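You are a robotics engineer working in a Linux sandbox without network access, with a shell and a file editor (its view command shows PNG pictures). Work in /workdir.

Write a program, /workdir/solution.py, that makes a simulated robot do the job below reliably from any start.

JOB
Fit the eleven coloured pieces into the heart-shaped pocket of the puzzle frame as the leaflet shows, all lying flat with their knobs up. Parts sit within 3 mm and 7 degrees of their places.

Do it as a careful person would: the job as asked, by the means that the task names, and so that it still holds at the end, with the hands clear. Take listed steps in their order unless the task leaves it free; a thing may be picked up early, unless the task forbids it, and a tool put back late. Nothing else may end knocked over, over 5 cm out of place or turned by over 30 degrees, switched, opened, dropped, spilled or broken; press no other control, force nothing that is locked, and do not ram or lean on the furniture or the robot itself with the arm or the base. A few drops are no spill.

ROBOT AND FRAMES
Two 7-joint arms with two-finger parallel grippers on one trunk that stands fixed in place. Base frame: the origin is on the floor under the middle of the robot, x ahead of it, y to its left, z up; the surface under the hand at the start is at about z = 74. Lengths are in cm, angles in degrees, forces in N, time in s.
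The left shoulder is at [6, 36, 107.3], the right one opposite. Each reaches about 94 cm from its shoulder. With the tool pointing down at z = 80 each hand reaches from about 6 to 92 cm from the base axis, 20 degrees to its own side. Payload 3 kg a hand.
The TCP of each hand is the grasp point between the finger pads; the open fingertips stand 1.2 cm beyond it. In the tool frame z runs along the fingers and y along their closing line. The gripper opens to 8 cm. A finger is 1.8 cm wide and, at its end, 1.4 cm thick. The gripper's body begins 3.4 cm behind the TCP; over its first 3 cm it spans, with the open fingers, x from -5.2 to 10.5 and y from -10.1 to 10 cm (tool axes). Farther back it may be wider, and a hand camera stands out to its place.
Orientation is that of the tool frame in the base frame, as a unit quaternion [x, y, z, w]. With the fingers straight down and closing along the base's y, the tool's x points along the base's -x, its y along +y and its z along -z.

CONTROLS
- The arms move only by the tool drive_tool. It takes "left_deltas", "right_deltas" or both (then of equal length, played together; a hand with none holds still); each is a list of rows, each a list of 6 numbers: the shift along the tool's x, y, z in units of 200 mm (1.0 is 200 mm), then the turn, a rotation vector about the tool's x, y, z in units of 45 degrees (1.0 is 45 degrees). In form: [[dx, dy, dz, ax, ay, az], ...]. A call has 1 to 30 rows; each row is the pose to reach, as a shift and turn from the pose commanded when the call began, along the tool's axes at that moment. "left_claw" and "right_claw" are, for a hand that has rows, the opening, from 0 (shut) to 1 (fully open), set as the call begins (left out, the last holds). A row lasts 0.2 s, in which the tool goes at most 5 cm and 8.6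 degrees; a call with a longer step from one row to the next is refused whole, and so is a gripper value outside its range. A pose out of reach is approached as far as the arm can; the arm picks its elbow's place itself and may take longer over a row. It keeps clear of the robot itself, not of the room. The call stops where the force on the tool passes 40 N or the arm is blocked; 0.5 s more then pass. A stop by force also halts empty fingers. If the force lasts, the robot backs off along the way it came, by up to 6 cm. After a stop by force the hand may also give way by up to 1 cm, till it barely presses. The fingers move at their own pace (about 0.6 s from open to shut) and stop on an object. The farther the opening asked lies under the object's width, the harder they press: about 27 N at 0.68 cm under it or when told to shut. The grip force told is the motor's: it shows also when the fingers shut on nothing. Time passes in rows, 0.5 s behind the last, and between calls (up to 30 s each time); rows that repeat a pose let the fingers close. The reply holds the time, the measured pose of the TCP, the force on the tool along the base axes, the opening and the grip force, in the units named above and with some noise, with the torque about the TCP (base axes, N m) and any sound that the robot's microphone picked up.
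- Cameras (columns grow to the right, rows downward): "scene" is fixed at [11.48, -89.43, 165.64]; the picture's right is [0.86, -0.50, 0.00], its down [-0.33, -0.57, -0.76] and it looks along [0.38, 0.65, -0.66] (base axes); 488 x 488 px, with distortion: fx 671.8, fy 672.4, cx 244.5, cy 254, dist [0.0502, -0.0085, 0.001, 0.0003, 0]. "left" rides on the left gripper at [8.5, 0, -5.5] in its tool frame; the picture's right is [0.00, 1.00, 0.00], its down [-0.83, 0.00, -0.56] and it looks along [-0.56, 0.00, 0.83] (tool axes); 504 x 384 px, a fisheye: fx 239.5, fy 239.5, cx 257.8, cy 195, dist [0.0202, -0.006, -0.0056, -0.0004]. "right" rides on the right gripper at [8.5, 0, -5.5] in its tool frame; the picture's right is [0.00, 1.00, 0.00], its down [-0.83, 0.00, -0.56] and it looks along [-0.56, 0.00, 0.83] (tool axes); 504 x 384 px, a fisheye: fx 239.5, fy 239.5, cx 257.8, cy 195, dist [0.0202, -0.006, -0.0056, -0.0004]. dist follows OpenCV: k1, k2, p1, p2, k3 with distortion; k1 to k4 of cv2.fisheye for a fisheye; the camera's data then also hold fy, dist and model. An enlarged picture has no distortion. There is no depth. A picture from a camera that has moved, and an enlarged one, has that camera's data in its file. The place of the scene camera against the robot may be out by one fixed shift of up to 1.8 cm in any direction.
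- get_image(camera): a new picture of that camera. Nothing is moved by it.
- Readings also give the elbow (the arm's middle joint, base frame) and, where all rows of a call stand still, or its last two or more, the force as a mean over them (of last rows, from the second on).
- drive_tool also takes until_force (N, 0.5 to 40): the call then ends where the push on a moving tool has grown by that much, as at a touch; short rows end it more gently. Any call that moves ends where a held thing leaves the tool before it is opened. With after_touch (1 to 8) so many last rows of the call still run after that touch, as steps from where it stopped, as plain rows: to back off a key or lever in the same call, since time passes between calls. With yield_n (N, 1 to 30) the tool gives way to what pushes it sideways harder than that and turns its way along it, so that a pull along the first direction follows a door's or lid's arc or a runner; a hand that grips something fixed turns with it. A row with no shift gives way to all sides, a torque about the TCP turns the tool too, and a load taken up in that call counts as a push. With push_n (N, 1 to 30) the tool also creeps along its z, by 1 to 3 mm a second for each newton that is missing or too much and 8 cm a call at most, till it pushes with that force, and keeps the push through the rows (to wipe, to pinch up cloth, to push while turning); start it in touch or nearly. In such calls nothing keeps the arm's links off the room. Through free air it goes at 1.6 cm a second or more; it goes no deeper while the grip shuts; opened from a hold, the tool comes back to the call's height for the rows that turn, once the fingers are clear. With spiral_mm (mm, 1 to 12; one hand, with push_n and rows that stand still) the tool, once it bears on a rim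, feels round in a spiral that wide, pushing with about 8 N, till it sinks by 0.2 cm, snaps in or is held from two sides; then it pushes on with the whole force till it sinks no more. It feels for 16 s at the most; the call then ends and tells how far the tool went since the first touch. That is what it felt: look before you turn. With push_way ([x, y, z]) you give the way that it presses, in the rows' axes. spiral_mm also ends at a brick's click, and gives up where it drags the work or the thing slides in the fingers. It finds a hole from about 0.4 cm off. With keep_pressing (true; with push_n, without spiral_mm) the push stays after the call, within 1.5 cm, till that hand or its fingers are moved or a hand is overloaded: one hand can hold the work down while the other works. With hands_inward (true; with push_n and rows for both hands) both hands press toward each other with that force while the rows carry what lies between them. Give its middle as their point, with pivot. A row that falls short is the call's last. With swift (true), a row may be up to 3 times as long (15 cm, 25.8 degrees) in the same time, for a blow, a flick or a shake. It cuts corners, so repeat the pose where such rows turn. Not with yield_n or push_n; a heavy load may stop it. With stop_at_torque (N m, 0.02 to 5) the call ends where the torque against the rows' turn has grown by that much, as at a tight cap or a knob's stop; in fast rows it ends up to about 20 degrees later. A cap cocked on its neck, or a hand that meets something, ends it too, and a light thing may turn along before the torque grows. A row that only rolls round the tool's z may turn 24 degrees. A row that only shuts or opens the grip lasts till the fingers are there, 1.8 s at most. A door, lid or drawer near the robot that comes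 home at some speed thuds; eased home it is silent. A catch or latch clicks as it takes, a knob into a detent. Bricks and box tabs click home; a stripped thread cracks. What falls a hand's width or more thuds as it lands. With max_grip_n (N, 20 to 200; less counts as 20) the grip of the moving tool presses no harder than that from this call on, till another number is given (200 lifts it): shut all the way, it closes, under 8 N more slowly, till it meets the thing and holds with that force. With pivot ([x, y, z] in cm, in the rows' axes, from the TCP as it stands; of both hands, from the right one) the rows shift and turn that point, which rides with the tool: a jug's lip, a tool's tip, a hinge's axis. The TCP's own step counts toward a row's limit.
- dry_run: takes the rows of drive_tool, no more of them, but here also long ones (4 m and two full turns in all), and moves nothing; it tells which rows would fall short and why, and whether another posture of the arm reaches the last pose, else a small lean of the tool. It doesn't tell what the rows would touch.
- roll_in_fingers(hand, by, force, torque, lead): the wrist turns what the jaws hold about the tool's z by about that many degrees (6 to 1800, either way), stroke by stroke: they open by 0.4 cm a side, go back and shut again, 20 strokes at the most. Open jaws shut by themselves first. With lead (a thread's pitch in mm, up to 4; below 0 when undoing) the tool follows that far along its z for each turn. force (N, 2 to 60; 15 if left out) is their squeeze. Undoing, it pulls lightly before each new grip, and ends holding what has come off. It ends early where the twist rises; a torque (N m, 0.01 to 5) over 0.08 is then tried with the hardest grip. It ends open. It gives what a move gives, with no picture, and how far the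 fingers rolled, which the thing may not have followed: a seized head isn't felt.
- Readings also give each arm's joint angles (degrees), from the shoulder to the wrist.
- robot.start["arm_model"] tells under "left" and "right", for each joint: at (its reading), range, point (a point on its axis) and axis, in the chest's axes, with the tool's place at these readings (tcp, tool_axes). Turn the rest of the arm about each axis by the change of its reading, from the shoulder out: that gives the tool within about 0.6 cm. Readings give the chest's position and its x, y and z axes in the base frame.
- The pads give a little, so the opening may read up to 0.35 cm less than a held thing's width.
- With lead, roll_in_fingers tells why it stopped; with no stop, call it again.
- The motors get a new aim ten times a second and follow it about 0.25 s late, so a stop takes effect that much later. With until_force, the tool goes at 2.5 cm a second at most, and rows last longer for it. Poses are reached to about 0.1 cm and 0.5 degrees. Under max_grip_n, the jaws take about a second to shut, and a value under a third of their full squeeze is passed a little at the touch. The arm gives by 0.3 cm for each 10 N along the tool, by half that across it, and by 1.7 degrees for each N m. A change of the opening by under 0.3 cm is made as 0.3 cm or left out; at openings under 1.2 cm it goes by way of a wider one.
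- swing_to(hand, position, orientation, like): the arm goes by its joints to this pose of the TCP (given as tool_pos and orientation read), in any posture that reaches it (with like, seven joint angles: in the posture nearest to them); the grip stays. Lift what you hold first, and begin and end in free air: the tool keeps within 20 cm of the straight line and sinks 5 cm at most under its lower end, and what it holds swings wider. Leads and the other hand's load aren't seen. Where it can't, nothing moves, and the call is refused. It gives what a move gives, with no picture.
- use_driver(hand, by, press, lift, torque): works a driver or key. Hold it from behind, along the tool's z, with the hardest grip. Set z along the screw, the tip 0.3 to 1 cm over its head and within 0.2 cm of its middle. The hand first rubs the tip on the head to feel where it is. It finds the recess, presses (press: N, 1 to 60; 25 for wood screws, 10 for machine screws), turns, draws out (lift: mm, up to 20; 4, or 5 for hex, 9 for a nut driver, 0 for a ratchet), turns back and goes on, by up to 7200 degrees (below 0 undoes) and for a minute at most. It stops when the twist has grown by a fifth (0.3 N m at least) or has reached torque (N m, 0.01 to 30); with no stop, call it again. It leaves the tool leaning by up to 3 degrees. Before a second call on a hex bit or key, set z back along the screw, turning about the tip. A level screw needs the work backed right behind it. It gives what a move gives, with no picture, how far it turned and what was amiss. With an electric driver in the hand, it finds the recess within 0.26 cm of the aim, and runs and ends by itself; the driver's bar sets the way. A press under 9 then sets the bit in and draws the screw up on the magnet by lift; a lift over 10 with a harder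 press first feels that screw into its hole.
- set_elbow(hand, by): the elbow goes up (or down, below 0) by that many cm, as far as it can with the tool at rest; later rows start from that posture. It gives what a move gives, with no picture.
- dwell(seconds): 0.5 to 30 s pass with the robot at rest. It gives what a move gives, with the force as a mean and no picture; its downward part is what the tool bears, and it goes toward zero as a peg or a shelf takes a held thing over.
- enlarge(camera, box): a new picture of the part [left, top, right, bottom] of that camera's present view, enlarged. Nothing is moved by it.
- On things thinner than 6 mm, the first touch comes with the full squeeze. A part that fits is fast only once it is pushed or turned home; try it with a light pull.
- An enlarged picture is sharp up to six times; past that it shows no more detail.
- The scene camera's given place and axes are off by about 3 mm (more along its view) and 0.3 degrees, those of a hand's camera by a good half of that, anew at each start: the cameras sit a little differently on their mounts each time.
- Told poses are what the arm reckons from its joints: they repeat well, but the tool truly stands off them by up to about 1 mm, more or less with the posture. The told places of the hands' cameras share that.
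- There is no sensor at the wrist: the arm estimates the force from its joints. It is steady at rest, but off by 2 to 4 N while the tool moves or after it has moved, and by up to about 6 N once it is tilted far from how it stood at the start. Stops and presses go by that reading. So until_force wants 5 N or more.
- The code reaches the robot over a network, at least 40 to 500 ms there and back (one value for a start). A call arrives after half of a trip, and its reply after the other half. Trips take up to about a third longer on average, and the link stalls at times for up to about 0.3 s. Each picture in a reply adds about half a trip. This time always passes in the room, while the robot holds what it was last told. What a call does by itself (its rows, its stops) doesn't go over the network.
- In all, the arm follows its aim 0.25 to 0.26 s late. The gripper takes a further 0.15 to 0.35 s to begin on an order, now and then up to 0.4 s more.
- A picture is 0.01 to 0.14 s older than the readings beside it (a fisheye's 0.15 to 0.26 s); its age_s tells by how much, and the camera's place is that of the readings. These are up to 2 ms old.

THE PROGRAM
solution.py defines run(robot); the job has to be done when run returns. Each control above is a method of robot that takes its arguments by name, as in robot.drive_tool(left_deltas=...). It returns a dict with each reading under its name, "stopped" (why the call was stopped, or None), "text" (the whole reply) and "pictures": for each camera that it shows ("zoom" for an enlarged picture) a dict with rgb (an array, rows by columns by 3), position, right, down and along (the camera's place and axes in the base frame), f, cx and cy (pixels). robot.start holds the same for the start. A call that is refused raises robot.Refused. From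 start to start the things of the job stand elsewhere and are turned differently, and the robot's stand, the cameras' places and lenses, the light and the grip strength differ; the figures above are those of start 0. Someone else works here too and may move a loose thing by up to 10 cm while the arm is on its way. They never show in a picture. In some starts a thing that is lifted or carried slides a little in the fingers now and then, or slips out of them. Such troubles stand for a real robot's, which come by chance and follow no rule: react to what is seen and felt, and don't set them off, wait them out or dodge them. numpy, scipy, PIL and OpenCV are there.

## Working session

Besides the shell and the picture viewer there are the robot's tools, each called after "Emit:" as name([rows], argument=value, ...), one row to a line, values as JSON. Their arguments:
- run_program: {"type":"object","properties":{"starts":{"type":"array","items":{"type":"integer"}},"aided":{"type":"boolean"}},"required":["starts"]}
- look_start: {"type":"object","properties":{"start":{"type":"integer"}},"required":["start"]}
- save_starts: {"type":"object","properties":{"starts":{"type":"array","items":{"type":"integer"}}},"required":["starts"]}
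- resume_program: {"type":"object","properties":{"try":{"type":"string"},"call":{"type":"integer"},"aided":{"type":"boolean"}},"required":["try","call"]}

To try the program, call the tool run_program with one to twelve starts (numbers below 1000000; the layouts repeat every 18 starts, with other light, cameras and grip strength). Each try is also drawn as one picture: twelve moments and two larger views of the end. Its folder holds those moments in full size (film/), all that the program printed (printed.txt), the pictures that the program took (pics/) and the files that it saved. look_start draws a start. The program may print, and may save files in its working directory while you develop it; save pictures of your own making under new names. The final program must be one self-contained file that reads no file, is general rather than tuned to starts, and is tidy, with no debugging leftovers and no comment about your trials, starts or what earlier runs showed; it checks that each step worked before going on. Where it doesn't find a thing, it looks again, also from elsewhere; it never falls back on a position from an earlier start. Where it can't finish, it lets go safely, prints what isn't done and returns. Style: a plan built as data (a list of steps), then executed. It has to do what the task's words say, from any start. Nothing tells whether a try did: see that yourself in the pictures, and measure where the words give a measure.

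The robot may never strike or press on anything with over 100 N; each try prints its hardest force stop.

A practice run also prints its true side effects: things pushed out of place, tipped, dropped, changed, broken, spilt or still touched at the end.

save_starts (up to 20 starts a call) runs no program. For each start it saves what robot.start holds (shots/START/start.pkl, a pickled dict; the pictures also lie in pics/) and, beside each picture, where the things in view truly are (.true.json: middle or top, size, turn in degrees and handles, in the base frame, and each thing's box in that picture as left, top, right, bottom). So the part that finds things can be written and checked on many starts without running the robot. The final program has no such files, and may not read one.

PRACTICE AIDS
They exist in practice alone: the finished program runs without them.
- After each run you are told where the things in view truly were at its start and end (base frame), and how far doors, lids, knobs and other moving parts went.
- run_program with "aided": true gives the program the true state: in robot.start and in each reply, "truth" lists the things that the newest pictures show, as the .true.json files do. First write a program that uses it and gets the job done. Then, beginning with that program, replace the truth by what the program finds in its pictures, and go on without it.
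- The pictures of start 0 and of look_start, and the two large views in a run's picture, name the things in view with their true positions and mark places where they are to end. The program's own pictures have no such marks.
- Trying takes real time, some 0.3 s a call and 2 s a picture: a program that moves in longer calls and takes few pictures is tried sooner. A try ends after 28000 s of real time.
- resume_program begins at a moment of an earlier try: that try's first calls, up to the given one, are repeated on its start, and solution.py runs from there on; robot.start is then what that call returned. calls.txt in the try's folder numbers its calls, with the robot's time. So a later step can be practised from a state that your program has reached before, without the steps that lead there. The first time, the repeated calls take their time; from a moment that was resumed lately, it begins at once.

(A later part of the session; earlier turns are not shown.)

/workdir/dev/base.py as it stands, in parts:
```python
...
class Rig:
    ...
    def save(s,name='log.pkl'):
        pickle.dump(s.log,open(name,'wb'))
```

Emit:
run_program(starts=[100,101,102,103,104,105,106,107,108,109,110,111], aided=false)

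```text
start 100: the program ran to its end; ended at 540 s after 391 calls; force stops 0; side effects: none; picture: runs/028_start100/film.png
truly, at the start (base frame, cm): puzzle frame middle [68.6, -2.6, 74.9], turned -179.0 degrees; puzzle piece middle [75.2, 17.4, 75.5], turned 143.0 degrees; puzzle piece middle [77.1, -39.0, 75.5], turned -126.0 degrees; puzzle piece middle [54.2, 12.5, 75.5], turned -77.0 degrees; puzzle piece middle [66.4, -22.0, 75.5], turned -143.0 degrees; puzzle piece middle [60.2, -34.5, 75.5], turned 63.0 degrees; puzzle piece middle [49.2, -50.8, 75.5], turned -4.0 degrees; puzzle piece middle [85.8, 10.4, 75.5], turned 178.0 degrees; puzzle piece middle [41.6, -31.5, 75.5], turned 175.0 degrees; puzzle piece middle [57.8, 26.9, 75.5], turned 92.0 degrees; puzzle piece middle [68.3, 25.2, 75.5], turned -1.0 degrees; puzzle piece middle [85.8, 18.5, 75.5], turned 51.0 degrees
truly, at the end (base frame, cm): puzzle frame middle [68.6, -2.6, 74.9], turned -179.0 degrees; puzzle piece middle [70.8, -8.1, 76.6], turned -179.0 degrees; puzzle piece middle [66.2, -7.8, 76.6], turned -179.0 degrees; puzzle piece middle [75.0, -8.2, 76.6], turned -178.0 degrees; puzzle piece middle [62.2, -7.4, 76.6], turned 180.0 degrees; puzzle piece middle [74.6, -3.9, 76.6], turned -179.0 degrees; puzzle piece middle [63.8, -4.1, 76.6], turned -179.0 degrees; puzzle piece middle [69.5, -4.3, 76.6], turned -179.0 degrees; puzzle piece middle [72.4, -0.8, 76.6], turned -179.0 degrees; puzzle piece middle [64.5, -0.2, 76.6], turned -179.0 degrees; puzzle piece middle [68.2, -1.1, 76.6], turned -179.0 degrees; puzzle piece middle [68.7, 2.7, 76.6], turned -179.0 degrees
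fit yellow: the yellow piece isn't where it was
brown: 0.5 mm and 0.0 degrees off
blue: 0.7 mm and 0.1 degrees off
black: 1.4 mm and 0.2 degrees off
pink: 0.8 mm and 0.0 degrees off
orange: 0.5 mm and 0.0 degrees off
white: 0.7 mm and 0.1 degrees off
green: 1.4 mm and 0.1 degrees off
purple: 0.9 mm and 1.4 degrees off
teal: 0.7 mm and 0.5 degrees off
yellow: 0.3 mm and 0.2 degrees off
red: 0.7 mm and 0.4 degrees off
All eleven pieces lie in their places.

start 101: the program ran to its end; ended at 665 s after 407 calls; force stops 0; side effects: none; picture: runs/028_start101/film.png
truly, at the start (base frame, cm): puzzle frame middle [76.8, -2.5, 74.9], turned -93.0 degrees; puzzle piece middle [83.0, 22.0, 75.5], turned -118.0 degrees; puzzle piece middle [74.6, -36.9, 75.5], turned -150.0 degrees; puzzle piece middle [63.1, 14.7, 75.5], turned -178.0 degrees; puzzle piece middle [65.7, -20.5, 75.5], turned 42.0 degrees; puzzle piece middle [75.9, -25.0, 75.5], turned -103.0 degrees; puzzle piece middle [54.3, -14.2, 75.5], turned -150.0 degrees; puzzle piece middle [73.6, 23.1, 75.5], turned 163.0 degrees; puzzle piece middle [62.6, -31.7, 75.5], turned -40.0 degrees; puzzle piece middle [54.3, 18.5, 75.5], turned 74.0 degrees; puzzle piece middle [68.1, 34.6, 75.5], turned -42.0 degrees; puzzle piece middle [92.9, 35.6, 75.5], turned -166.0 degrees
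truly, at the end (base frame, cm): puzzle frame middle [76.8, -2.5, 74.9], turned -93.0 degrees; puzzle piece middle [82.4, -0.5, 76.6], turned -93.0 degrees; puzzle piece middle [81.9, -5.2, 76.6], turned -93.0 degrees; puzzle piece middle [83.0, 3.4, 76.6], turned -93.0 degrees; puzzle piece middle [81.2, -9.2, 76.6], turned -95.0 degrees; puzzle piece middle [78.5, 3.4, 76.6], turned -93.0 degrees; puzzle piece middle [78.0, -7.5, 76.6], turned -93.0 degrees; puzzle piece middle [78.6, -1.8, 76.6], turned -93.0 degrees; puzzle piece middle [75.2, 1.4, 76.6], turned -93.0 degrees; puzzle piece middle [74.1, -6.5, 76.6], turned -93.0 degrees; puzzle piece middle [75.2, -2.9, 76.6], turned -93.0 degrees; puzzle piece middle [71.5, -2.0, 76.6], turned -93.0 degrees
brown: 0.5 mm and 0.1 degrees off
blue: 0.7 mm and 0.2 degrees off
black: 1.3 mm and 0.0 degrees off
pink: 0.9 mm and 0.1 degrees off
orange: 0.7 mm and 0.2 degrees off
white: 0.5 mm and 0.3 degrees off
green: 1.0 mm and 0.7 degrees off
purple: 0.8 mm and 1.8 degrees off
teal: 0.3 mm and 0.5 degrees off
yellow: 0.2 mm and 0.3 degrees off
red: 1.1 mm and 0.1 degrees off
All eleven pieces lie in their places.

start 102: the program ran to its end; ended at 553 s after 377 calls; force stops 0; side effects: none; picture: runs/028_start102/film.png
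truly, at the start (base frame, cm): puzzle frame middle [68.2, -6.5, 74.9], turned -90.0 degrees; puzzle piece middle [73.9, 10.4, 75.5], turned -93.0 degrees; puzzle piece middle [74.8, -34.1, 75.5], turned -92.0 degrees; puzzle piece middle [79.2, 17.4, 75.5], turned 100.0 degrees; puzzle piece middle [77.8, -24.6, 75.5], turned -144.0 degrees; puzzle piece middle [83.2, -36.7, 75.5], turned 43.0 degrees; puzzle piece middle [58.4, -29.3, 75.5], turned 61.0 degrees; puzzle piece middle [62.7, 35.5, 75.5], turned -119.0 degrees; puzzle piece middle [75.4, -44.1, 75.5], turned -89.0 degrees; puzzle piece middle [56.3, 24.0, 75.5], turned -6.0 degrees; puzzle piece middle [51.0, 3.2, 75.5], turned -135.0 degrees; puzzle piece middle [89.7, 27.1, 75.5], turned -127.0 degrees; leaflet middle [97.8, -4.1, 87.3], turned -90.0 degrees
truly, at the end (base frame, cm): puzzle frame middle [68.2, -6.5, 74.9], turned -90.0 degrees; puzzle piece middle [73.6, -4.4, 76.6], turned -90.0 degrees; puzzle piece middle [73.4, -9.0, 76.6], turned -90.0 degrees; puzzle piece middle [73.9, -0.4, 76.6], turned -90.0 degrees; puzzle piece middle [72.8, -13.0, 76.6], turned -92.0 degrees; puzzle piece middle [69.5, -0.6, 76.6], turned -91.0 degrees; puzzle piece middle [69.6, -11.4, 76.6], turned -90.0 degrees; puzzle piece middle [69.9, -5.7, 76.6], turned -90.0 degrees; puzzle piece middle [66.4, -2.7, 76.6], turned -91.0 degrees; puzzle piece middle [65.7, -10.6, 76.6], turned -90.0 degrees; puzzle piece middle [66.6, -6.9, 76.6], turned -90.0 degrees; puzzle piece middle [62.9, -6.2, 76.6], turned -90.0 degrees
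fit brown: the left hand stopped short: stopped in row 5 (left hand): the held thing left the tool; the commanded pose is now the measured one
brown: 0.6 mm and 0.0 degrees off
blue: 0.3 mm and 0.2 degrees off
black: 0.2 mm and 0.5 degrees off
pink: 1.4 mm and 0.4 degrees off
orange: 0.6 mm and 0.3 degrees off
white: 0.6 mm and 0.1 degrees off
green: 1.4 mm and 0.1 degrees off
purple: 1.1 mm and 1.5 degrees off
teal: 0.7 mm and 0.2 degrees off
yellow: 0.7 mm and 0.7 degrees off
red: 0.8 mm and 0.1 degrees off
All eleven pieces lie in their places.

start 103: the program ran to its end; ended at 733 s after 481 calls; force stops 0; side effects: none; picture: runs/028_start103/film.png
truly, at the start (base frame, cm): puzzle frame middle [75.3, 6.2, 74.9], turned -88.0 degrees; puzzle piece middle [73.6, 40.1, 75.5], turned 27.0 degrees; puzzle piece middle [87.4, -11.6, 75.5], turned 11.0 degrees; puzzle piece middle [53.4, 15.5, 75.5], turned -175.0 degrees; puzzle piece middle [75.2, -12.6, 75.5], turned -112.0 degrees; puzzle piece middle [74.4, -29.1, 75.5], turned -119.0 degrees; puzzle piece middle [50.5, -29.6, 75.5], turned -32.0 degrees; puzzle piece middle [75.1, 32.2, 75.5], turned -9.0 degrees; puzzle piece middle [51.8, -10.4, 75.5], turned -115.0 degrees; puzzle piece middle [71.5, 24.2, 75.5], turned -126.0 degrees; puzzle piece middle [81.3, 45.0, 75.5], turned -25.0 degrees; puzzle piece middle [61.2, 40.5, 75.5], turned -59.0 degrees
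truly, at the end (base frame, cm): puzzle frame middle [75.3, 6.2, 74.9], turned -88.0 degrees; puzzle piece middle [80.7, 8.6, 76.6], turned -88.0 degrees; puzzle piece middle [80.6, 4.0, 76.6], turned -88.0 degrees; puzzle piece middle [80.7, 12.6, 76.6], turned -87.0 degrees; puzzle piece middle [80.2, -0.2, 76.6], turned -89.0 degrees; puzzle piece middle [76.4, 12.2, 76.6], turned -88.0 degrees; puzzle piece middle [76.9, 1.3, 76.6], turned -88.0 degrees; puzzle piece middle [76.9, 7.0, 76.6], turned -88.0 degrees; puzzle piece middle [73.3, 9.9, 76.6], turned -88.0 degrees; puzzle piece middle [72.9, 2.0, 76.6], turned -88.0 degrees; puzzle piece middle [73.7, 5.7, 76.6], turned -88.0 degrees; puzzle piece middle [70.0, 6.3, 76.6], turned -88.0 degrees
fit orange: the right hand stopped short: stopped in row 5 (right hand): the held thing left the tool; the commanded pose is now the measured one
fit purple: the right hand stopped short: stopped in row 5 (right hand): the held thing left the tool; the commanded pose is now the measured one
brown: 1.1 mm and 0.0 degrees off
blue: 0.5 mm and 0.0 degrees off
black: 1.1 mm and 0.2 degrees off
pink: 1.4 mm and 0.1 degrees off
orange: 0.7 mm and 0.0 degrees off
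white: 0.4 mm and 0.3 degrees off
green: 0.8 mm and 0.3 degrees off
purple: 0.7 mm and 1.7 degrees off
teal: 1.2 mm and 0.4 degrees off
yellow: 0.4 mm and 0.0 degrees off
red: 0.5 mm and 0.2 degrees off
All eleven pieces lie in their places.

start 104: the program ran to its end; ended at 713 s after 457 calls; force stops 0; side effects: none; picture: runs/028_start104/film.png
truly, at the start (base frame, cm): puzzle frame middle [69.4, -12.0, 74.9], turned -77.0 degrees; puzzle piece middle [75.8, 5.5, 75.5], turned 114.0 degrees; puzzle piece middle [57.0, -44.5, 75.5], turned -107.0 degrees; puzzle piece middle [83.0, 10.3, 75.5], turned 93.0 degrees; puzzle piece middle [71.9, -30.0, 75.5], turned -104.0 degrees; puzzle piece middle [81.7, -29.6, 75.5], turned -9.0 degrees; puzzle piece middle [49.1, -28.4, 75.5], turned 178.0 degrees; puzzle piece middle [61.2, 32.9, 75.5], turned 104.0 degrees; puzzle piece middle [86.5, -40.8, 75.5], turned 137.0 degrees; puzzle piece middle [74.1, 16.7, 75.5], turned -18.0 degrees; puzzle piece middle [77.2, 33.7, 75.5], turned 168.0 degrees; puzzle piece middle [43.8, 21.1, 75.5], turned -87.0 degrees
truly, at the end (base frame, cm): puzzle frame middle [69.3, -12.0, 74.9], turned -77.0 degrees; puzzle piece middle [74.2, -8.5, 76.6], turned -77.0 degrees; puzzle piece middle [74.9, -13.1, 76.6], turned -78.0 degrees; puzzle piece middle [73.6, -4.6, 76.6], turned -77.0 degrees; puzzle piece middle [75.5, -17.2, 76.6], turned -78.0 degrees; puzzle piece middle [69.4, -5.8, 76.6], turned -77.0 degrees; puzzle piece middle [71.9, -16.4, 76.6], turned -77.0 degrees; puzzle piece middle [70.9, -10.7, 76.6], turned -77.0 degrees; puzzle piece middle [66.8, -8.6, 76.6], turned -77.0 degrees; puzzle piece middle [67.9, -16.6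, 76.6], turned -77.0 degrees; puzzle piece middle [67.8, -12.7, 76.6], turned -77.0 degrees; puzzle piece middle [64.1, -12.9, 76.6], turned -77.0 degrees
fit black: not seen lying flat and in place: black
fit pink: not seen lying flat and in place: pink
brown: 0.9 mm and 0.0 degrees off
blue: 1.5 mm and 0.0 degrees off
black: 2.1 mm and 1.0 degrees off
pink: 0.8 mm and 0.1 degrees off
orange: 0.8 mm and 0.6 degrees off
white: 1.0 mm and 0.0 degrees off
green: 1.1 mm and 0.7 degrees off
purple: 0.6 mm and 1.4 degrees off
teal: 0.7 mm and 0.1 degrees off
yellow: 0.5 mm and 1.0 degrees off
red: 1.5 mm and 0.0 degrees off
All eleven pieces lie in their places.

start 105: the program ran to its end; ended at 541 s after 369 calls; force stops 0; side effects: none; picture: runs/028_start105/film.png
truly, at the start (base frame, cm): puzzle frame middle [69.4, -11.4, 74.9], turned -73.0 degrees; puzzle piece middle [78.0, 8.5, 75.5], turned -84.0 degrees; puzzle piece middle [72.2, -47.7, 75.5], turned 160.0 degrees; puzzle piece middle [46.1, 8.7, 75.5], turned -107.0 degrees; puzzle piece middle [41.6, -21.4, 75.5], turned 76.0 degrees; puzzle piece middle [83.3, -40.5, 75.5], turned 105.0 degrees; puzzle piece middle [42.2, -37.3, 75.5], turned -18.0 degrees; puzzle piece middle [77.1, 27.9, 75.5], turned 47.0 degrees; puzzle piece middle [70.4, -30.1, 75.5], turned 116.0 degrees; puzzle piece middle [55.4, 26.1, 75.5], turned -120.0 degrees; puzzle piece middle [64.4, 6.3, 75.5], turned 10.0 degrees; puzzle piece middle [77.3, 18.2, 75.5], turned 44.0 degrees; leaflet middle [96.1, -6.3, 87.3], turned -86.0 degrees
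truly, at the end (base frame, cm): puzzle frame middle [69.4, -11.4, 74.9], turned -73.0 degrees; puzzle piece middle [74.0, -7.7, 76.6], turned -73.0 degrees; puzzle piece middle [75.0, -12.3, 76.6], turned -73.0 degrees; puzzle piece middle [73.1, -3.8, 76.6], turned -73.0 degrees; puzzle piece middle [75.8, -16.2, 76.6], turned -73.0 degrees; puzzle piece middle [68.9, -5.4, 76.6], turned -73.0 degrees; puzzle piece middle [72.2, -15.8, 76.6], turned -72.0 degrees; puzzle piece middle [70.8, -10.3, 76.6], turned -73.0 degrees; puzzle piece middle [66.5, -8.3, 76.6], turned -73.0 degrees; puzzle piece middle [68.2, -16.1, 76.6], turned -73.0 degrees; puzzle piece middle [67.9, -12.3, 76.6], turned -73.0 degrees; puzzle piece middle [64.2, -12.7, 76.6], turned -73.0 degrees
brown: 0.7 mm and 0.0 degrees off
blue: 0.5 mm and 0.1 degrees off
black: 1.8 mm and 0.2 degrees off
pink: 0.7 mm and 0.2 degrees off
orange: 0.5 mm and 0.3 degrees off
white: 0.8 mm and 0.2 degrees off
green: 0.3 mm and 0.7 degrees off
purple: 0.4 mm and 0.5 degrees off
teal: 0.1 mm and 0.2 degrees off
yellow: 1.1 mm and 0.5 degrees off
red: 0.9 mm and 0.0 degrees off
All eleven pieces lie in their places.

start 106: the program ran to its end; ended at 626 s after 429 calls; force stops 0; side effects: none; picture: runs/028_start106/film.png
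truly, at the start (base frame, cm): puzzle frame middle [63.9, -10.9, 74.9], turned -92.0 degrees; puzzle piece middle [92.4, 18.7, 75.5], turned 121.0 degrees; puzzle piece middle [80.0, -38.6, 75.5], turned -178.0 degrees; puzzle piece middle [56.1, 5.4, 75.5], turned 41.0 degrees; puzzle piece middle [70.0, -31.1, 75.5], turned -178.0 degrees; puzzle piece middle [78.1, -30.1, 75.5], turned -109.0 degrees; puzzle piece middle [59.7, -34.7, 75.5], turned -77.0 degrees; puzzle piece middle [47.6, -2.8, 75.5], turned 114.0 degrees; puzzle piece middle [41.5, -34.7, 75.5], turned 141.0 degrees; puzzle piece middle [57.0, 20.0, 75.5], turned -169.0 degrees; puzzle piece middle [77.9, 13.2, 75.5], turned -179.0 degrees; puzzle piece middle [64.8, 9.6, 75.5], turned -80.0 degrees; leaflet middle [94.7, -11.2, 87.3], turned -86.0 degrees
truly, at the end (base frame, cm): puzzle frame middle [63.9, -10.9, 74.9], turned -92.0 degrees; puzzle piece middle [69.5, -8.8, 76.6], turned -92.0 degrees; puzzle piece middle [69.0, -13.5, 76.6], turned -92.0 degrees; puzzle piece middle [69.9, -4.8, 76.6], turned -93.0 degrees; puzzle piece middle [68.5, -17.5, 76.6], turned -92.0 degrees; puzzle piece middle [65.5, -4.9, 76.6], turned -93.0 degrees; puzzle piece middle [65.2, -15.9, 76.6], turned -92.0 degrees; puzzle piece middle [65.7, -10.1, 76.6], turned -93.0 degrees; puzzle piece middle [62.3, -7.0, 76.6], turned -93.0 degrees; puzzle piece middle [61.2, -14.9, 76.6], turned -92.0 degrees; puzzle piece middle [62.2, -11.2, 76.6], turned -93.0 degrees; puzzle piece middle [58.6, -10.4, 76.6], turned -93.0 degrees
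fit green: the right hand stopped short: stopped in row 6 (right hand): the held thing left the tool; the commanded pose is now the measured one
fit red: the red piece isn't where it was
brown: 0.7 mm and 0.4 degrees off
blue: 0.6 mm and 0.5 degrees off
black: 1.3 mm and 0.2 degrees off
pink: 0.7 mm and 0.3 degrees off
orange: 0.1 mm and 1.4 degrees off
white: 0.9 mm and 0.4 degrees off
green: 0.1 mm and 0.9 degrees off
purple: 0.8 mm and 0.9 degrees off
teal: 0.4 mm and 1.0 degrees off
yellow: 0.7 mm and 0.2 degrees off
red: 1.1 mm and 0.5 degrees off
All eleven pieces lie in their places.

start 107: the program ran to its end; ended at 527 s after 374 calls; force stops 0; side effects: none; picture: runs/028_start107/film.png
truly, at the start (base frame, cm): puzzle frame middle [64.4, -7.2, 74.9], turned -81.0 degrees; puzzle piece middle [52.3, 17.6, 75.5], turned 82.0 degrees; puzzle piece middle [44.0, -40.2, 75.5], turned -92.0 degrees; puzzle piece middle [43.5, -13.1, 75.5], turned -104.0 degrees; puzzle piece middle [63.8, -45.3, 75.5], turned -165.0 degrees; puzzle piece middle [77.5, -31.7, 75.5], turned -22.0 degrees; puzzle piece middle [60.6, -27.5, 75.5], turned -2.0 degrees; puzzle piece middle [54.8, 26.3, 75.5], turned -92.0 degrees; puzzle piece middle [52.9, -29.2, 75.5], turned -100.0 degrees; puzzle piece middle [57.9, 9.3, 75.5], turned 172.0 degrees; puzzle piece middle [74.6, 14.7, 75.5], turned 59.0 degrees; puzzle piece middle [74.2, 32.3, 75.5], turned 132.0 degrees
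truly, at the end (base frame, cm): puzzle frame middle [64.4, -7.2, 74.9], turned -81.0 degrees; puzzle piece middle [69.4, -4.2, 76.6], turned -80.0 degrees; puzzle piece middle [69.9, -8.9, 76.6], turned -81.0 degrees; puzzle piece middle [69.1, -0.1, 76.6], turned -80.0 degrees; puzzle piece middle [70.2, -12.9, 76.6], turned -81.0 degrees; puzzle piece middle [64.7, -1.2, 76.6], turned -81.0 degrees; puzzle piece middle [66.6, -11.9, 76.6], turned -80.0 degrees; puzzle piece middle [65.9, -6.2, 76.6], turned -81.0 degrees; puzzle piece middle [62.0, -3.8, 76.6], turned -81.0 degrees; puzzle piece middle [62.6, -11.7, 76.6], turned -80.0 degrees; puzzle piece middle [62.9, -7.9, 76.6], turned -80.0 degrees; puzzle piece middle [59.1, -7.8, 76.6], turned -81.0 degrees
brown: 0.7 mm and 0.0 degrees off
blue: 0.7 mm and 0.0 degrees off
black: 0.6 mm and 0.1 degrees off
pink: 1.1 mm and 0.2 degrees off
orange: 1.1 mm and 0.1 degrees off
white: 0.8 mm and 0.2 degrees off
green: 2.0 mm and 0.1 degrees off
purple: 0.8 mm and 0.9 degrees off
teal: 0.9 mm and 1.0 degrees off
yellow: 1.4 mm and 0.1 degrees off
red: 0.7 mm and 0.2 degrees off
All eleven pieces lie in their places.

start 108: the program ran to its end; ended at 837 s after 442 calls; force stops 0; side effects: none; picture: runs/028_start108/film.png
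truly, at the start (base frame, cm): puzzle frame middle [64.6, 5.7, 74.9], turned -95.0 degrees; puzzle piece middle [83.7, 21.2, 75.5], turned -160.0 degrees; puzzle piece middle [62.2, -15.5, 75.5], turned -19.0 degrees; puzzle piece middle [44.7, 11.5, 75.5], turned -172.0 degrees; puzzle piece middle [75.1, -14.9, 75.5], turned -150.0 degrees; puzzle piece middle [45.1, -16.7, 75.5], turned 58.0 degrees; puzzle piece middle [77.4, -25.3, 75.5], turned -84.0 degrees; puzzle piece middle [40.1, 27.8, 75.5], turned 147.0 degrees; puzzle piece middle [56.2, -31.4, 75.5], turned 75.0 degrees; puzzle piece middle [39.4, 19.3, 75.5], turned -161.0 degrees; puzzle piece middle [54.6, 38.2, 75.5], turned -162.0 degrees; puzzle piece middle [58.8, 26.6, 75.5], turned -81.0 degrees
truly, at the end (base frame, cm): puzzle frame middle [64.6, 5.7, 74.9], turned -95.0 degrees; puzzle piece middle [70.1, 7.4, 76.6], turned -95.0 degrees; puzzle piece middle [69.6, 2.8, 76.6], turned -95.0 degrees; puzzle piece middle [70.7, 11.4, 76.6], turned -94.0 degrees; puzzle piece middle [68.8, -1.2, 76.6], turned -96.0 degrees; puzzle piece middle [66.3, 11.5, 76.6], turned -95.0 degrees; puzzle piece middle [65.6, 0.6, 76.6], turned -95.0 degrees; puzzle piece middle [66.3, 6.3, 76.6], turned -95.0 degrees; puzzle piece middle [63.1, 9.6, 76.6], turned -95.0 degrees; puzzle piece middle [61.8, 1.8, 76.6], turned -95.0 degrees; puzzle piece middle [62.9, 5.4, 76.6], turned -95.0 degrees; puzzle piece middle [59.3, 6.4, 76.6], turned -95.0 degrees
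fit red: not seen lying flat and in place: red
fit red: the red piece isn't where it was
fit red: the red piece isn't where it was
fit red: the red piece isn't where it was
brown: 0.4 mm and 0.0 degrees off
blue: 0.7 mm and 0.3 degrees off
black: 1.5 mm and 0.1 degrees off
pink: 0.6 mm and 0.3 degrees off
orange: 1.2 mm and 0.1 degrees off
white: 0.9 mm and 0.2 degrees off
green: 0.9 mm and 0.4 degrees off
purple: 0.3 mm and 0.4 degrees off
teal: 1.7 mm and 1.1 degrees off
yellow: 0.5 mm and 0.3 degrees off
red: 1.0 mm and 0.2 degrees off
All eleven pieces lie in their places.

start 109: the program ran to its end; ended at 514 s after 368 calls; force stops 0; side effects: none; picture: runs/028_start109/film.png
truly, at the start (base frame, cm): puzzle frame middle [66.7, -0.3, 74.9], turned -91.0 degrees; puzzle piece middle [62.8, 30.3, 75.5], turned 155.0 degrees; puzzle piece middle [76.0, -22.7, 75.5], turned -117.0 degrees; puzzle piece middle [51.0, 1.3, 75.5], turned 152.0 degrees; puzzle piece middle [69.7, -36.5, 75.5], turned 14.0 degrees; puzzle piece middle [57.9, -39.7, 75.5], turned 96.0 degrees; puzzle piece middle [62.5, -23.7, 75.5], turned -47.0 degrees; puzzle piece middle [66.5, 20.1, 75.5], turned -158.0 degrees; puzzle piece middle [48.4, -23.5, 75.5], turned 133.0 degrees; puzzle piece middle [75.2, 34.3, 75.5], turned 90.0 degrees; puzzle piece middle [39.4, 27.9, 75.5], turned 14.0 degrees; puzzle piece middle [75.5, 19.3, 75.5], turned -40.0 degrees
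truly, at the end (base frame, cm): puzzle frame middle [66.7, -0.3, 74.9], turned -91.0 degrees; puzzle piece middle [72.2, 1.9, 76.6], turned -90.0 degrees; puzzle piece middle [71.8, -2.8, 76.6], turned -90.0 degrees; puzzle piece middle [72.5, 5.9, 76.6], turned -90.0 degrees; puzzle piece middle [71.4, -6.8, 76.6], turned -92.0 degrees; puzzle piece middle [68.1, 5.7, 76.6], turned -91.0 degrees; puzzle piece middle [68.1, -5.3, 76.6], turned -90.0 degrees; puzzle piece middle [68.4, 0.5, 76.6], turned -91.0 degrees; puzzle piece middle [65.0, 3.6, 76.6], turned -91.0 degrees; puzzle piece middle [64.2, -4.3, 76.6], turned -90.0 degrees; puzzle piece middle [65.2, -0.7, 76.6], turned -91.0 degrees; puzzle piece middle [61.5, 0.1, 76.6], turned -91.0 degrees
brown: 0.5 mm and 0.4 degrees off
blue: 0.6 mm and 0.0 degrees off
black: 0.7 mm and 0.0 degrees off
pink: 1.2 mm and 0.5 degrees off
orange: 0.6 mm and 0.1 degrees off
white: 0.9 mm and 0.1 degrees off
green: 1.1 mm and 0.5 degrees off
purple: 0.9 mm and 0.9 degrees off
teal: 0.6 mm and 0.9 degrees off
yellow: 1.2 mm and 0.1 degrees off
red: 0.6 mm and 1.0 degrees off
All eleven pieces lie in their places.

start 110: the program ran to its end; ended at 826 s after 443 calls; force stops 0; side effects: none; picture: runs/028_start110/film.png
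truly, at the start (base frame, cm): puzzle frame middle [72.9, -2.6, 74.9], turned -73.0 degrees; puzzle piece middle [70.3, 35.0, 75.5], turned -50.0 degrees; puzzle piece middle [73.9, -27.7, 75.5], turned -95.0 degrees; puzzle piece middle [58.0, 42.0, 75.5], turned 74.0 degrees; puzzle piece middle [45.5, -26.5, 75.5], turned 68.0 degrees; puzzle piece middle [78.7, -20.5, 75.5], turned -74.0 degrees; puzzle piece middle [76.3, -41.8, 75.5], turned 65.0 degrees; puzzle piece middle [68.1, 18.6, 75.5], turned -1.0 degrees; puzzle piece middle [53.7, -9.3, 75.5], turned -94.0 degrees; puzzle piece middle [47.3, 32.5, 75.5], turned -33.0 degrees; puzzle piece middle [72.6, 25.6, 75.5], turned 145.0 degrees; puzzle piece middle [86.4, 31.3, 75.5], turned 74.0 degrees
truly, at the end (base frame, cm): puzzle frame middle [72.9, -2.6, 74.9], turned -73.0 degrees; puzzle piece middle [77.6, 1.1, 76.6], turned -73.0 degrees; puzzle piece middle [78.6, -3.5, 76.6], turned -74.0 degrees; puzzle piece middle [76.7, 5.0, 76.6], turned -73.0 degrees; puzzle piece middle [79.4, -7.4, 76.6], turned -74.0 degrees; puzzle piece middle [72.5, 3.5, 76.6], turned -73.0 degrees; puzzle piece middle [75.7, -6.9, 76.6], turned -73.0 degrees; puzzle piece middle [74.4, -1.3, 76.6], turned -73.0 degrees; puzzle piece middle [70.1, 0.5, 76.6], turned -73.0 degrees; puzzle piece middle [71.7, -7.3, 76.6], turned -73.0 degrees; puzzle piece middle [71.5, -3.5, 76.6], turned -73.0 degrees; puzzle piece middle [67.8, -3.9, 76.6], turned -73.0 degrees
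fit blue: the blue piece isn't where it was
fit teal: the left hand stopped short: stopped in row 14 (left hand): the held thing left the tool; the commanded pose is now the measured one
fit red: the left hand stopped short: stopped in row 4 (left hand): the held thing left the tool; the commanded pose is now the measured one
brown: 0.6 mm and 0.2 degrees off
blue: 0.6 mm and 0.1 degrees off
black: 1.2 mm and 0.2 degrees off
pink: 0.9 mm and 0.1 degrees off
orange: 0.5 mm and 0.2 degrees off
white: 1.0 mm and 0.2 degrees off
green: 1.5 mm and 0.2 degrees off
purple: 0.1 mm and 0.3 degrees off
teal: 0.4 mm and 1.0 degrees off
yellow: 0.6 mm and 0.5 degrees off
red: 0.9 mm and 0.1 degrees off
All eleven pieces lie in their places.

start 111: the program ran to its end; ended at 586 s after 402 calls; force stops 0; side effects: none; picture: runs/028_start111/film.png
truly, at the start (base frame, cm): puzzle frame middle [65.6, 5.1, 74.9], turned -94.0 degrees; puzzle piece middle [72.6, 25.9, 75.5], turned -143.0 degrees; puzzle piece middle [59.3, -23.2, 75.5], turned 145.0 degrees; puzzle piece middle [44.5, 5.5, 75.5], turned 118.0 degrees; puzzle piece middle [48.7, -12.1, 75.5], turned -58.0 degrees; puzzle piece middle [85.1, -23.9, 75.5], turned -50.0 degrees; puzzle piece middle [45.6, -32.1, 75.5], turned 150.0 degrees; puzzle piece middle [86.3, 34.8, 75.5], turned 62.0 degrees; puzzle piece middle [73.9, -25.5, 75.5], turned 16.0 degrees; puzzle piece middle [48.1, 23.3, 75.5], turned 31.0 degrees; puzzle piece middle [61.8, 30.9, 75.5], turned -162.0 degrees; puzzle piece middle [75.1, 37.6, 75.5], turned -6.0 degrees
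truly, at the end (base frame, cm): puzzle frame middle [65.6, 5.1, 74.9], turned -94.0 degrees; puzzle piece middle [71.3, 6.9, 76.6], turned -94.0 degrees; puzzle piece middle [70.6, 2.2, 76.6], turned -94.0 degrees; puzzle piece middle [71.7, 10.9, 76.6], turned -94.0 degrees; puzzle piece middle [69.9, -1.8, 76.6], turned -96.0 degrees; puzzle piece middle [67.3, 10.9, 76.6], turned -94.0 degrees; puzzle piece middle [66.6, 0.0, 76.6], turned -94.0 degrees; puzzle piece middle [67.4, 5.7, 76.6], turned -95.0 degrees; puzzle piece middle [64.1, 9.0, 76.6], turned -94.0 degrees; puzzle piece middle [62.8, 1.2, 76.6], turned -94.0 degrees; puzzle piece middle [64.1, 4.7, 76.6], turned -94.0 degrees; puzzle piece middle [60.4, 5.7, 76.6], turned -94.0 degrees
fit blue: the right hand stopped short: stopped in row 8 (right hand): the held thing left the tool; the commanded pose is now the measured one
brown: 0.3 mm and 0.1 degrees off
blue: 1.1 mm and 0.3 degrees off
black: 0.3 mm and 0.4 degrees off
pink: 1.0 mm and 0.3 degrees off
orange: 1.5 mm and 0.2 degrees off
white: 0.6 mm and 0.2 degrees off
green: 1.6 mm and 0.1 degrees off
purple: 0.5 mm and 1.1 degrees off
teal: 1.4 mm and 0.2 degrees off
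yellow: 0.9 mm and 0.1 degrees off
red: 0.8 mm and 0.2 degrees off
All eleven pieces lie in their places.
```

```bash
cd /workdir; cp solution.py dev/good_028.py; for s in 104 108; do echo == $s; cat runs/028_start$s/calls.txt | awk '{printf "%s:%s%s ", $1, substr($4,1,3), ($4=="get_image"?"*":"")}' | fold -w 220; echo; ls runs/028_start$s/pics | grep png | sed 's/.png//; s/_zoom//' | tr '\n' ' '; echo; done
```

```text
== 104
1:dri 2:dri 3:get* 4:get* 5:enl 6:enl 7:enl 8:enl 9:enl 10:enl 11:enl 12:enl 13:enl 14:enl 15:enl 16:enl 17:dri 18:swi 19:dri 20:enl 21:dri 22:enl 23:dri 24:enl 25:dri 26:set 27:enl 28:dri 29:swi 30:dri 31:enl 32:dri 33:
enl 34:dri 35:enl 36:dri 37:set 38:enl 39:dri 40:swi 41:dry 42:dri 43:enl 44:dri 45:dri 46:dri 47:enl 48:dri 49:dry 50:dri 51:enl 52:enl 53:dri 54:enl 55:dri 56:dri 57:dri 58:dri 59:dri 60:dri 61:dri 62:dri 63:dri 64:enl
 65:dri 66:dri 67:dri 68:dri 69:enl 70:dri 71:swi 72:dry 73:dri 74:enl 75:dri 76:dri 77:dri 78:enl 79:dri 80:dry 81:dri 82:set 83:enl 84:enl 85:dri 86:enl 87:dri 88:dri 89:dri 90:dri 91:dri 92:dri 93:dri 94:enl 95:dri 96
:dri 97:dri 98:dri 99:enl 100:dri 101:swi 102:dry 103:dri 104:enl 105:dri 106:dri 107:dri 108:enl 109:dri 110:dry 111:dri 112:dri 113:set 114:enl 115:enl 116:dri 117:enl 118:dri 119:dri 120:dri 121:dri 122:dri 123:dri 12
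4:dri 125:enl 126:dri 127:dri 128:dri 129:dri 130:enl 131:dri 132:dri 133:dri 134:get* 135:get* 136:enl 137:dri 138:swi 139:dry 140:dri 141:enl 142:dri 143:swi 144:dry 145:dri 146:enl 147:dri 148:dri 149:dri 150:enl 151:
dri 152:enl 153:dry 154:dri 155:enl 156:dri 157:dri 158:dri 159:dri 160:dry 161:dri 162:enl 163:dri 164:dri 165:dri 166:enl 167:dri 168:dry 169:dri 170:enl 171:enl 172:dri 173:enl 174:dri 175:dri 176:dri 177:dri 178:dri 
179:dri 180:dri 181:dri 182:dri 183:enl 184:dri 185:dri 186:dri 187:dri 188:enl 189:dri 190:swi 191:dry 192:dri 193:enl 194:dri 195:dri 196:dri 197:enl 198:dri 199:dry 200:dri 201:enl 202:enl 203:dri 204:enl 205:dri 206:
dri 207:dri 208:dri 209:dri 210:dri 211:dri 212:dri 213:dri 214:enl 215:dri 216:dri 217:dri 218:dri 219:enl 220:dri 221:dri 222:dri 223:dri 224:get* 225:get* 226:enl 227:dri 228:swi 229:dry 230:dri 231:enl 232:dry 233:dr
i 234:enl 235:dry 236:dri 237:set 238:enl 239:dry 240:dri 241:enl 242:dri 243:dri 244:dri 245:enl 246:dri 247:dry 248:dri 249:enl 250:enl 251:dri 252:enl 253:dri 254:dri 255:dri 256:dri 257:dri 258:dri 259:dri 260:dri 26
1:dri 262:dri 263:enl 264:dri 265:dri 266:dri 267:dri 268:enl 269:dri 270:swi 271:dry 272:dri 273:enl 274:dri 275:dri 276:dri 277:enl 278:dri 279:dry 280:dri 281:enl 282:enl 283:dri 284:enl 285:dri 286:dri 287:dri 288:dr
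i 289:dri 290:dri 291:dri 292:dri 293:dri 294:enl 295:dri 296:dri 297:dri 298:dri 299:enl 300:dri 301:set 302:swi 303:dry 304:dri 305:enl 306:dri 307:dri 308:dri 309:enl 310:dri 311:dry 312:dri 313:set 314:enl 315:enl 31
6:dri 317:enl 318:dri 319:dri 320:dri 321:dri 322:dri 323:dri 324:dri 325:dri 326:dri 327:dri 328:enl 329:dri 330:dri 331:dri 332:dri 333:enl 334:dry 335:dri 336:enl 337:dri 338:dri 339:dri 340:enl 341:dri 342:dry 343:dr
i 344:enl 345:enl 346:dri 347:enl 348:dri 349:dri 350:dri 351:dri 352:dri 353:dri 354:dri 355:enl 356:dri 357:dri 358:dri 359:dri 360:enl 361:dri 362:swi 363:dry 364:dri 365:enl 366:dri 367:dri 368:dri 369:enl 370:dri 37
1:dry 372:dri 373:dri 374:enl 375:enl 376:dri 377:enl 378:dri 379:dri 380:dri 381:dri 382:dri 383:dri 384:dri 385:enl 386:dri 387:dri 388:dri 389:dri 390:enl 391:dri 392:swi 393:dry 394:dri 395:enl 396:dri 397:dri 398:dr
i 399:enl 400:dri 401:dry 402:dri 403:enl 404:enl 405:dri 406:enl 407:dri 408:dri 409:dri 410:dri 411:dri 412:dri 413:dri 414:enl 415:dri 416:dri 417:dri 418:dri 419:enl 420:dry 421:dri 422:enl 423:dri 424:dri 425:dri 42
6:enl 427:dri 428:dry 429:dri 430:dri 431:enl 432:enl 433:dri 434:enl 435:dri 436:dri 437:dri 438:dri 439:dri 440:dri 441:dri 442:dri 443:dri 444:enl 445:dri 446:dri 447:dri 448:dri 449:enl 450:dry 451:dri 452:enl 453:dr
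y 454:dri 455:enl 456:dri 457:swi 
000_left 000_right 000_scene 003_left 004_right 005 007 008 009 010 011 012 014 015 016 017 018 024 026 029 033 038 040 043 046 053 058 063 064 066 078 084 091 096 102 103 105 114 120 127 131 139 140 142 151 156 162_left 163_right 164 170 176 180 183 187 194 199 203 204 206 217 222 228 232 236 237 239 250 255 261_left 262_right 263 269 273 277 280 284 289 290 292 303 309 314 318 323 324 326 336 341 348 352 357 358 360 372 377 380 384 388 389 391 400 405 410 414 420 421 423 431 436 441 446 450 451 453 461 466 469 473 479 480 482 492 497 500 504 
== 108
1:dri 2:dri 3:get* 4:get* 5:enl 6:enl 7:enl 8:enl 9:enl 10:enl 11:enl 12:enl 13:enl 14:enl 15:enl 16:enl 17:dri 18:swi 19:dri 20:enl 21:dri 22:enl 23:dri 24:enl 25:dri 26:set 27:enl 28:dri 29:set 30:swi 31:dri 32:enl 33:
dri 34:set 35:enl 36:dri 37:enl 38:dri 39:set 40:enl 41:dri 42:swi 43:dry 44:dri 45:enl 46:dri 47:dri 48:dri 49:enl 50:dri 51:dry 52:dri 53:enl 54:enl 55:dri 56:enl 57:dri 58:dri 59:dri 60:dri 61:dri 62:dri 63:dri 64:enl
 65:dri 66:dri 67:dri 68:dri 69:enl 70:dri 71:swi 72:dry 73:dri 74:enl 75:dri 76:dri 77:dri 78:enl 79:dri 80:dry 81:dri 82:set 83:enl 84:enl 85:dri 86:enl 87:dri 88:dri 89:dri 90:dri 91:dri 92:dri 93:dri 94:enl 95:dri 96
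:dri 97:dri 98:dri 99:enl 100:dri 101:swi 102:dry 103:dri 104:enl 105:dri 106:dri 107:dri 108:enl 109:dri 110:dry 111:dri 112:enl 113:enl 114:dri 115:enl 116:dri 117:dri 118:dri 119:dri 120:dri 121:dri 122:dri 123:dri 12
4:enl 125:dri 126:dri 127:dri 128:dri 129:enl 130:dri 131:swi 132:dry 133:dri 134:enl 135:dri 136:dri 137:dri 138:enl 139:dri 140:dry 141:dri 142:set 143:enl 144:enl 145:dri 146:enl 147:dri 148:dri 149:dri 150:dri 151:dr
i 152:dri 153:dri 154:enl 155:dri 156:dri 157:dri 158:dri 159:enl 160:dri 161:swi 162:dry 163:dri 164:enl 165:dri 166:dri 167:dri 168:enl 169:dri 170:dry 171:dri 172:set 173:enl 174:enl 175:dri 176:enl 177:dri 178:dri 17
9:dri 180:dri 181:dri 182:dri 183:dri 184:dri 185:dri 186:dri 187:enl 188:dri 189:dri 190:dri 191:dri 192:enl 193:dry 194:dri 195:enl 196:dri 197:dri 198:dri 199:enl 200:dri 201:dry 202:dri 203:enl 204:enl 205:dri 206:en
l 207:dri 208:dri 209:dri 210:dri 211:dri 212:dri 213:dri 214:dri 215:dri 216:dri 217:enl 218:dri 219:dri 220:dri 221:dri 222:enl 223:dri 224:swi 225:dry 226:dri 227:enl 228:dri 229:dri 230:dri 231:enl 232:dri 233:dry 23
4:dri 235:enl 236:enl 237:dri 238:enl 239:dri 240:dri 241:dri 242:dri 243:dri 244:dri 245:dri 246:enl 247:dri 248:dri 249:dri 250:dri 251:enl 252:dry 253:dri 254:enl 255:dri 256:dri 257:dri 258:enl 259:dri 260:dry 261:dr
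i 262:enl 263:enl 264:dri 265:enl 266:dri 267:dri 268:dri 269:dri 270:dri 271:dri 272:dri 273:enl 274:dri 275:dri 276:dri 277:dri 278:enl 279:dri 280:swi 281:dry 282:dri 283:enl 284:dri 285:dri 286:dri 287:enl 288:dri 28
9:dry 290:dri 291:enl 292:enl 293:dri 294:enl 295:dri 296:dri 297:dri 298:dri 299:dri 300:dri 301:dri 302:dri 303:enl 304:dri 305:dri 306:dri 307:dri 308:enl 309:dri 310:swi 311:dry 312:dri 313:enl 314:dri 315:dri 316:dr
i 317:enl 318:dri 319:dry 320:dri 321:enl 322:enl 323:dri 324:enl 325:dri 326:dri 327:dri 328:dri 329:dri 330:dri 331:dri 332:enl 333:dri 334:dri 335:dri 336:dri 337:enl 338:dri 339:swi 340:dry 341:dri 342:enl 343:dri 34
4:dri 345:dri 346:enl 347:dri 348:dry 349:dri 350:enl 351:enl 352:dri 353:enl 354:dri 355:dri 356:dri 357:dri 358:dri 359:dri 360:dri 361:enl 362:dri 363:dri 364:dri 365:dri 366:enl 367:dri 368:dri 369:dri 370:get* 371:g
et* 372:enl 373:dri 374:swi 375:dry 376:dri 377:enl 378:dry 379:dri 380:set 381:enl 382:dry 383:dri 384:enl 385:dri 386:dri 387:dri 388:get* 389:get* 390:enl 391:dri 392:swi 393:dry 394:dri 395:enl 396:dry 397:dri 398:en
l 399:dry 400:dri 401:enl 402:dri 403:dri 404:dri 405:get* 406:get* 407:enl 408:dri 409:swi 410:dry 411:dri 412:enl 413:dry 414:dri 415:set 416:enl 417:dri 418:dri 419:dri 420:get* 421:get* 422:enl 423:dri 424:swi 425:dr
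y 426:dri 427:enl 428:dry 429:dri 430:enl 431:dry 432:dri 433:enl 434:dry 435:dri 436:set 437:enl 438:dry 439:dri 440:enl 441:dri 442:swi 
000_left 000_right 000_scene 003_left 004_right 005 007 008 009 010 011 013 014 015 016 017 018 024 027 029 033 039 043 046 050 056 061 066 067 069 079 085 092 097 103 104 106 116 121 127 132 137 138 140 150 156 162 166 172 173 175 184 189 195 200 205 206 208 220 226 229 234 238 239 241 253 258 264 268 273 274 276 284 290 293 297 301 302 304 313 318 324 328 332 333 335 345 350 356 360 364 365 367 376 381 386 390 395 396 398 406 411 416_left 417_right 418 423 428 432 436_left 437_right 438 443 447 450 455_left 456_right 457 462 466 471_left 472_right 473 478 482 485 489 492 
```

```bash
cd /workdir; cat > dev/ms.py <<'E'
import sys,glob
from PIL import Image, ImageDraw
run=sys.argv[1]; names=sys.argv[2:]; W=480; n=4
sheet=Image.new('RGB',(n*W,W*((len(names)+n-1)//n)),'white')
for i,k in enumerate(names):
    f=glob.glob(f'/workdir/runs/{run}/pics/{k}*.png')[0]
    im=Image.open(f).convert('RGB'); im.thumbnail((W,W))
    ImageDraw.Draw(im).text((4,4),k,fill='red')
    sheet.paste(im,((i%n)*W,(i//n)*W))
sheet.save('/workdir/t.png')
E
python3 dev/ms.py 028_start104 131 140 151 156 164 170 176 180 222 250 255 269; cp t.png t104.png; python3 dev/ms.py 028_start108 395 396 406 411 418 423 428 432 450 466 478 489; cp t.png t108.png
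```

```text
(no output)
```

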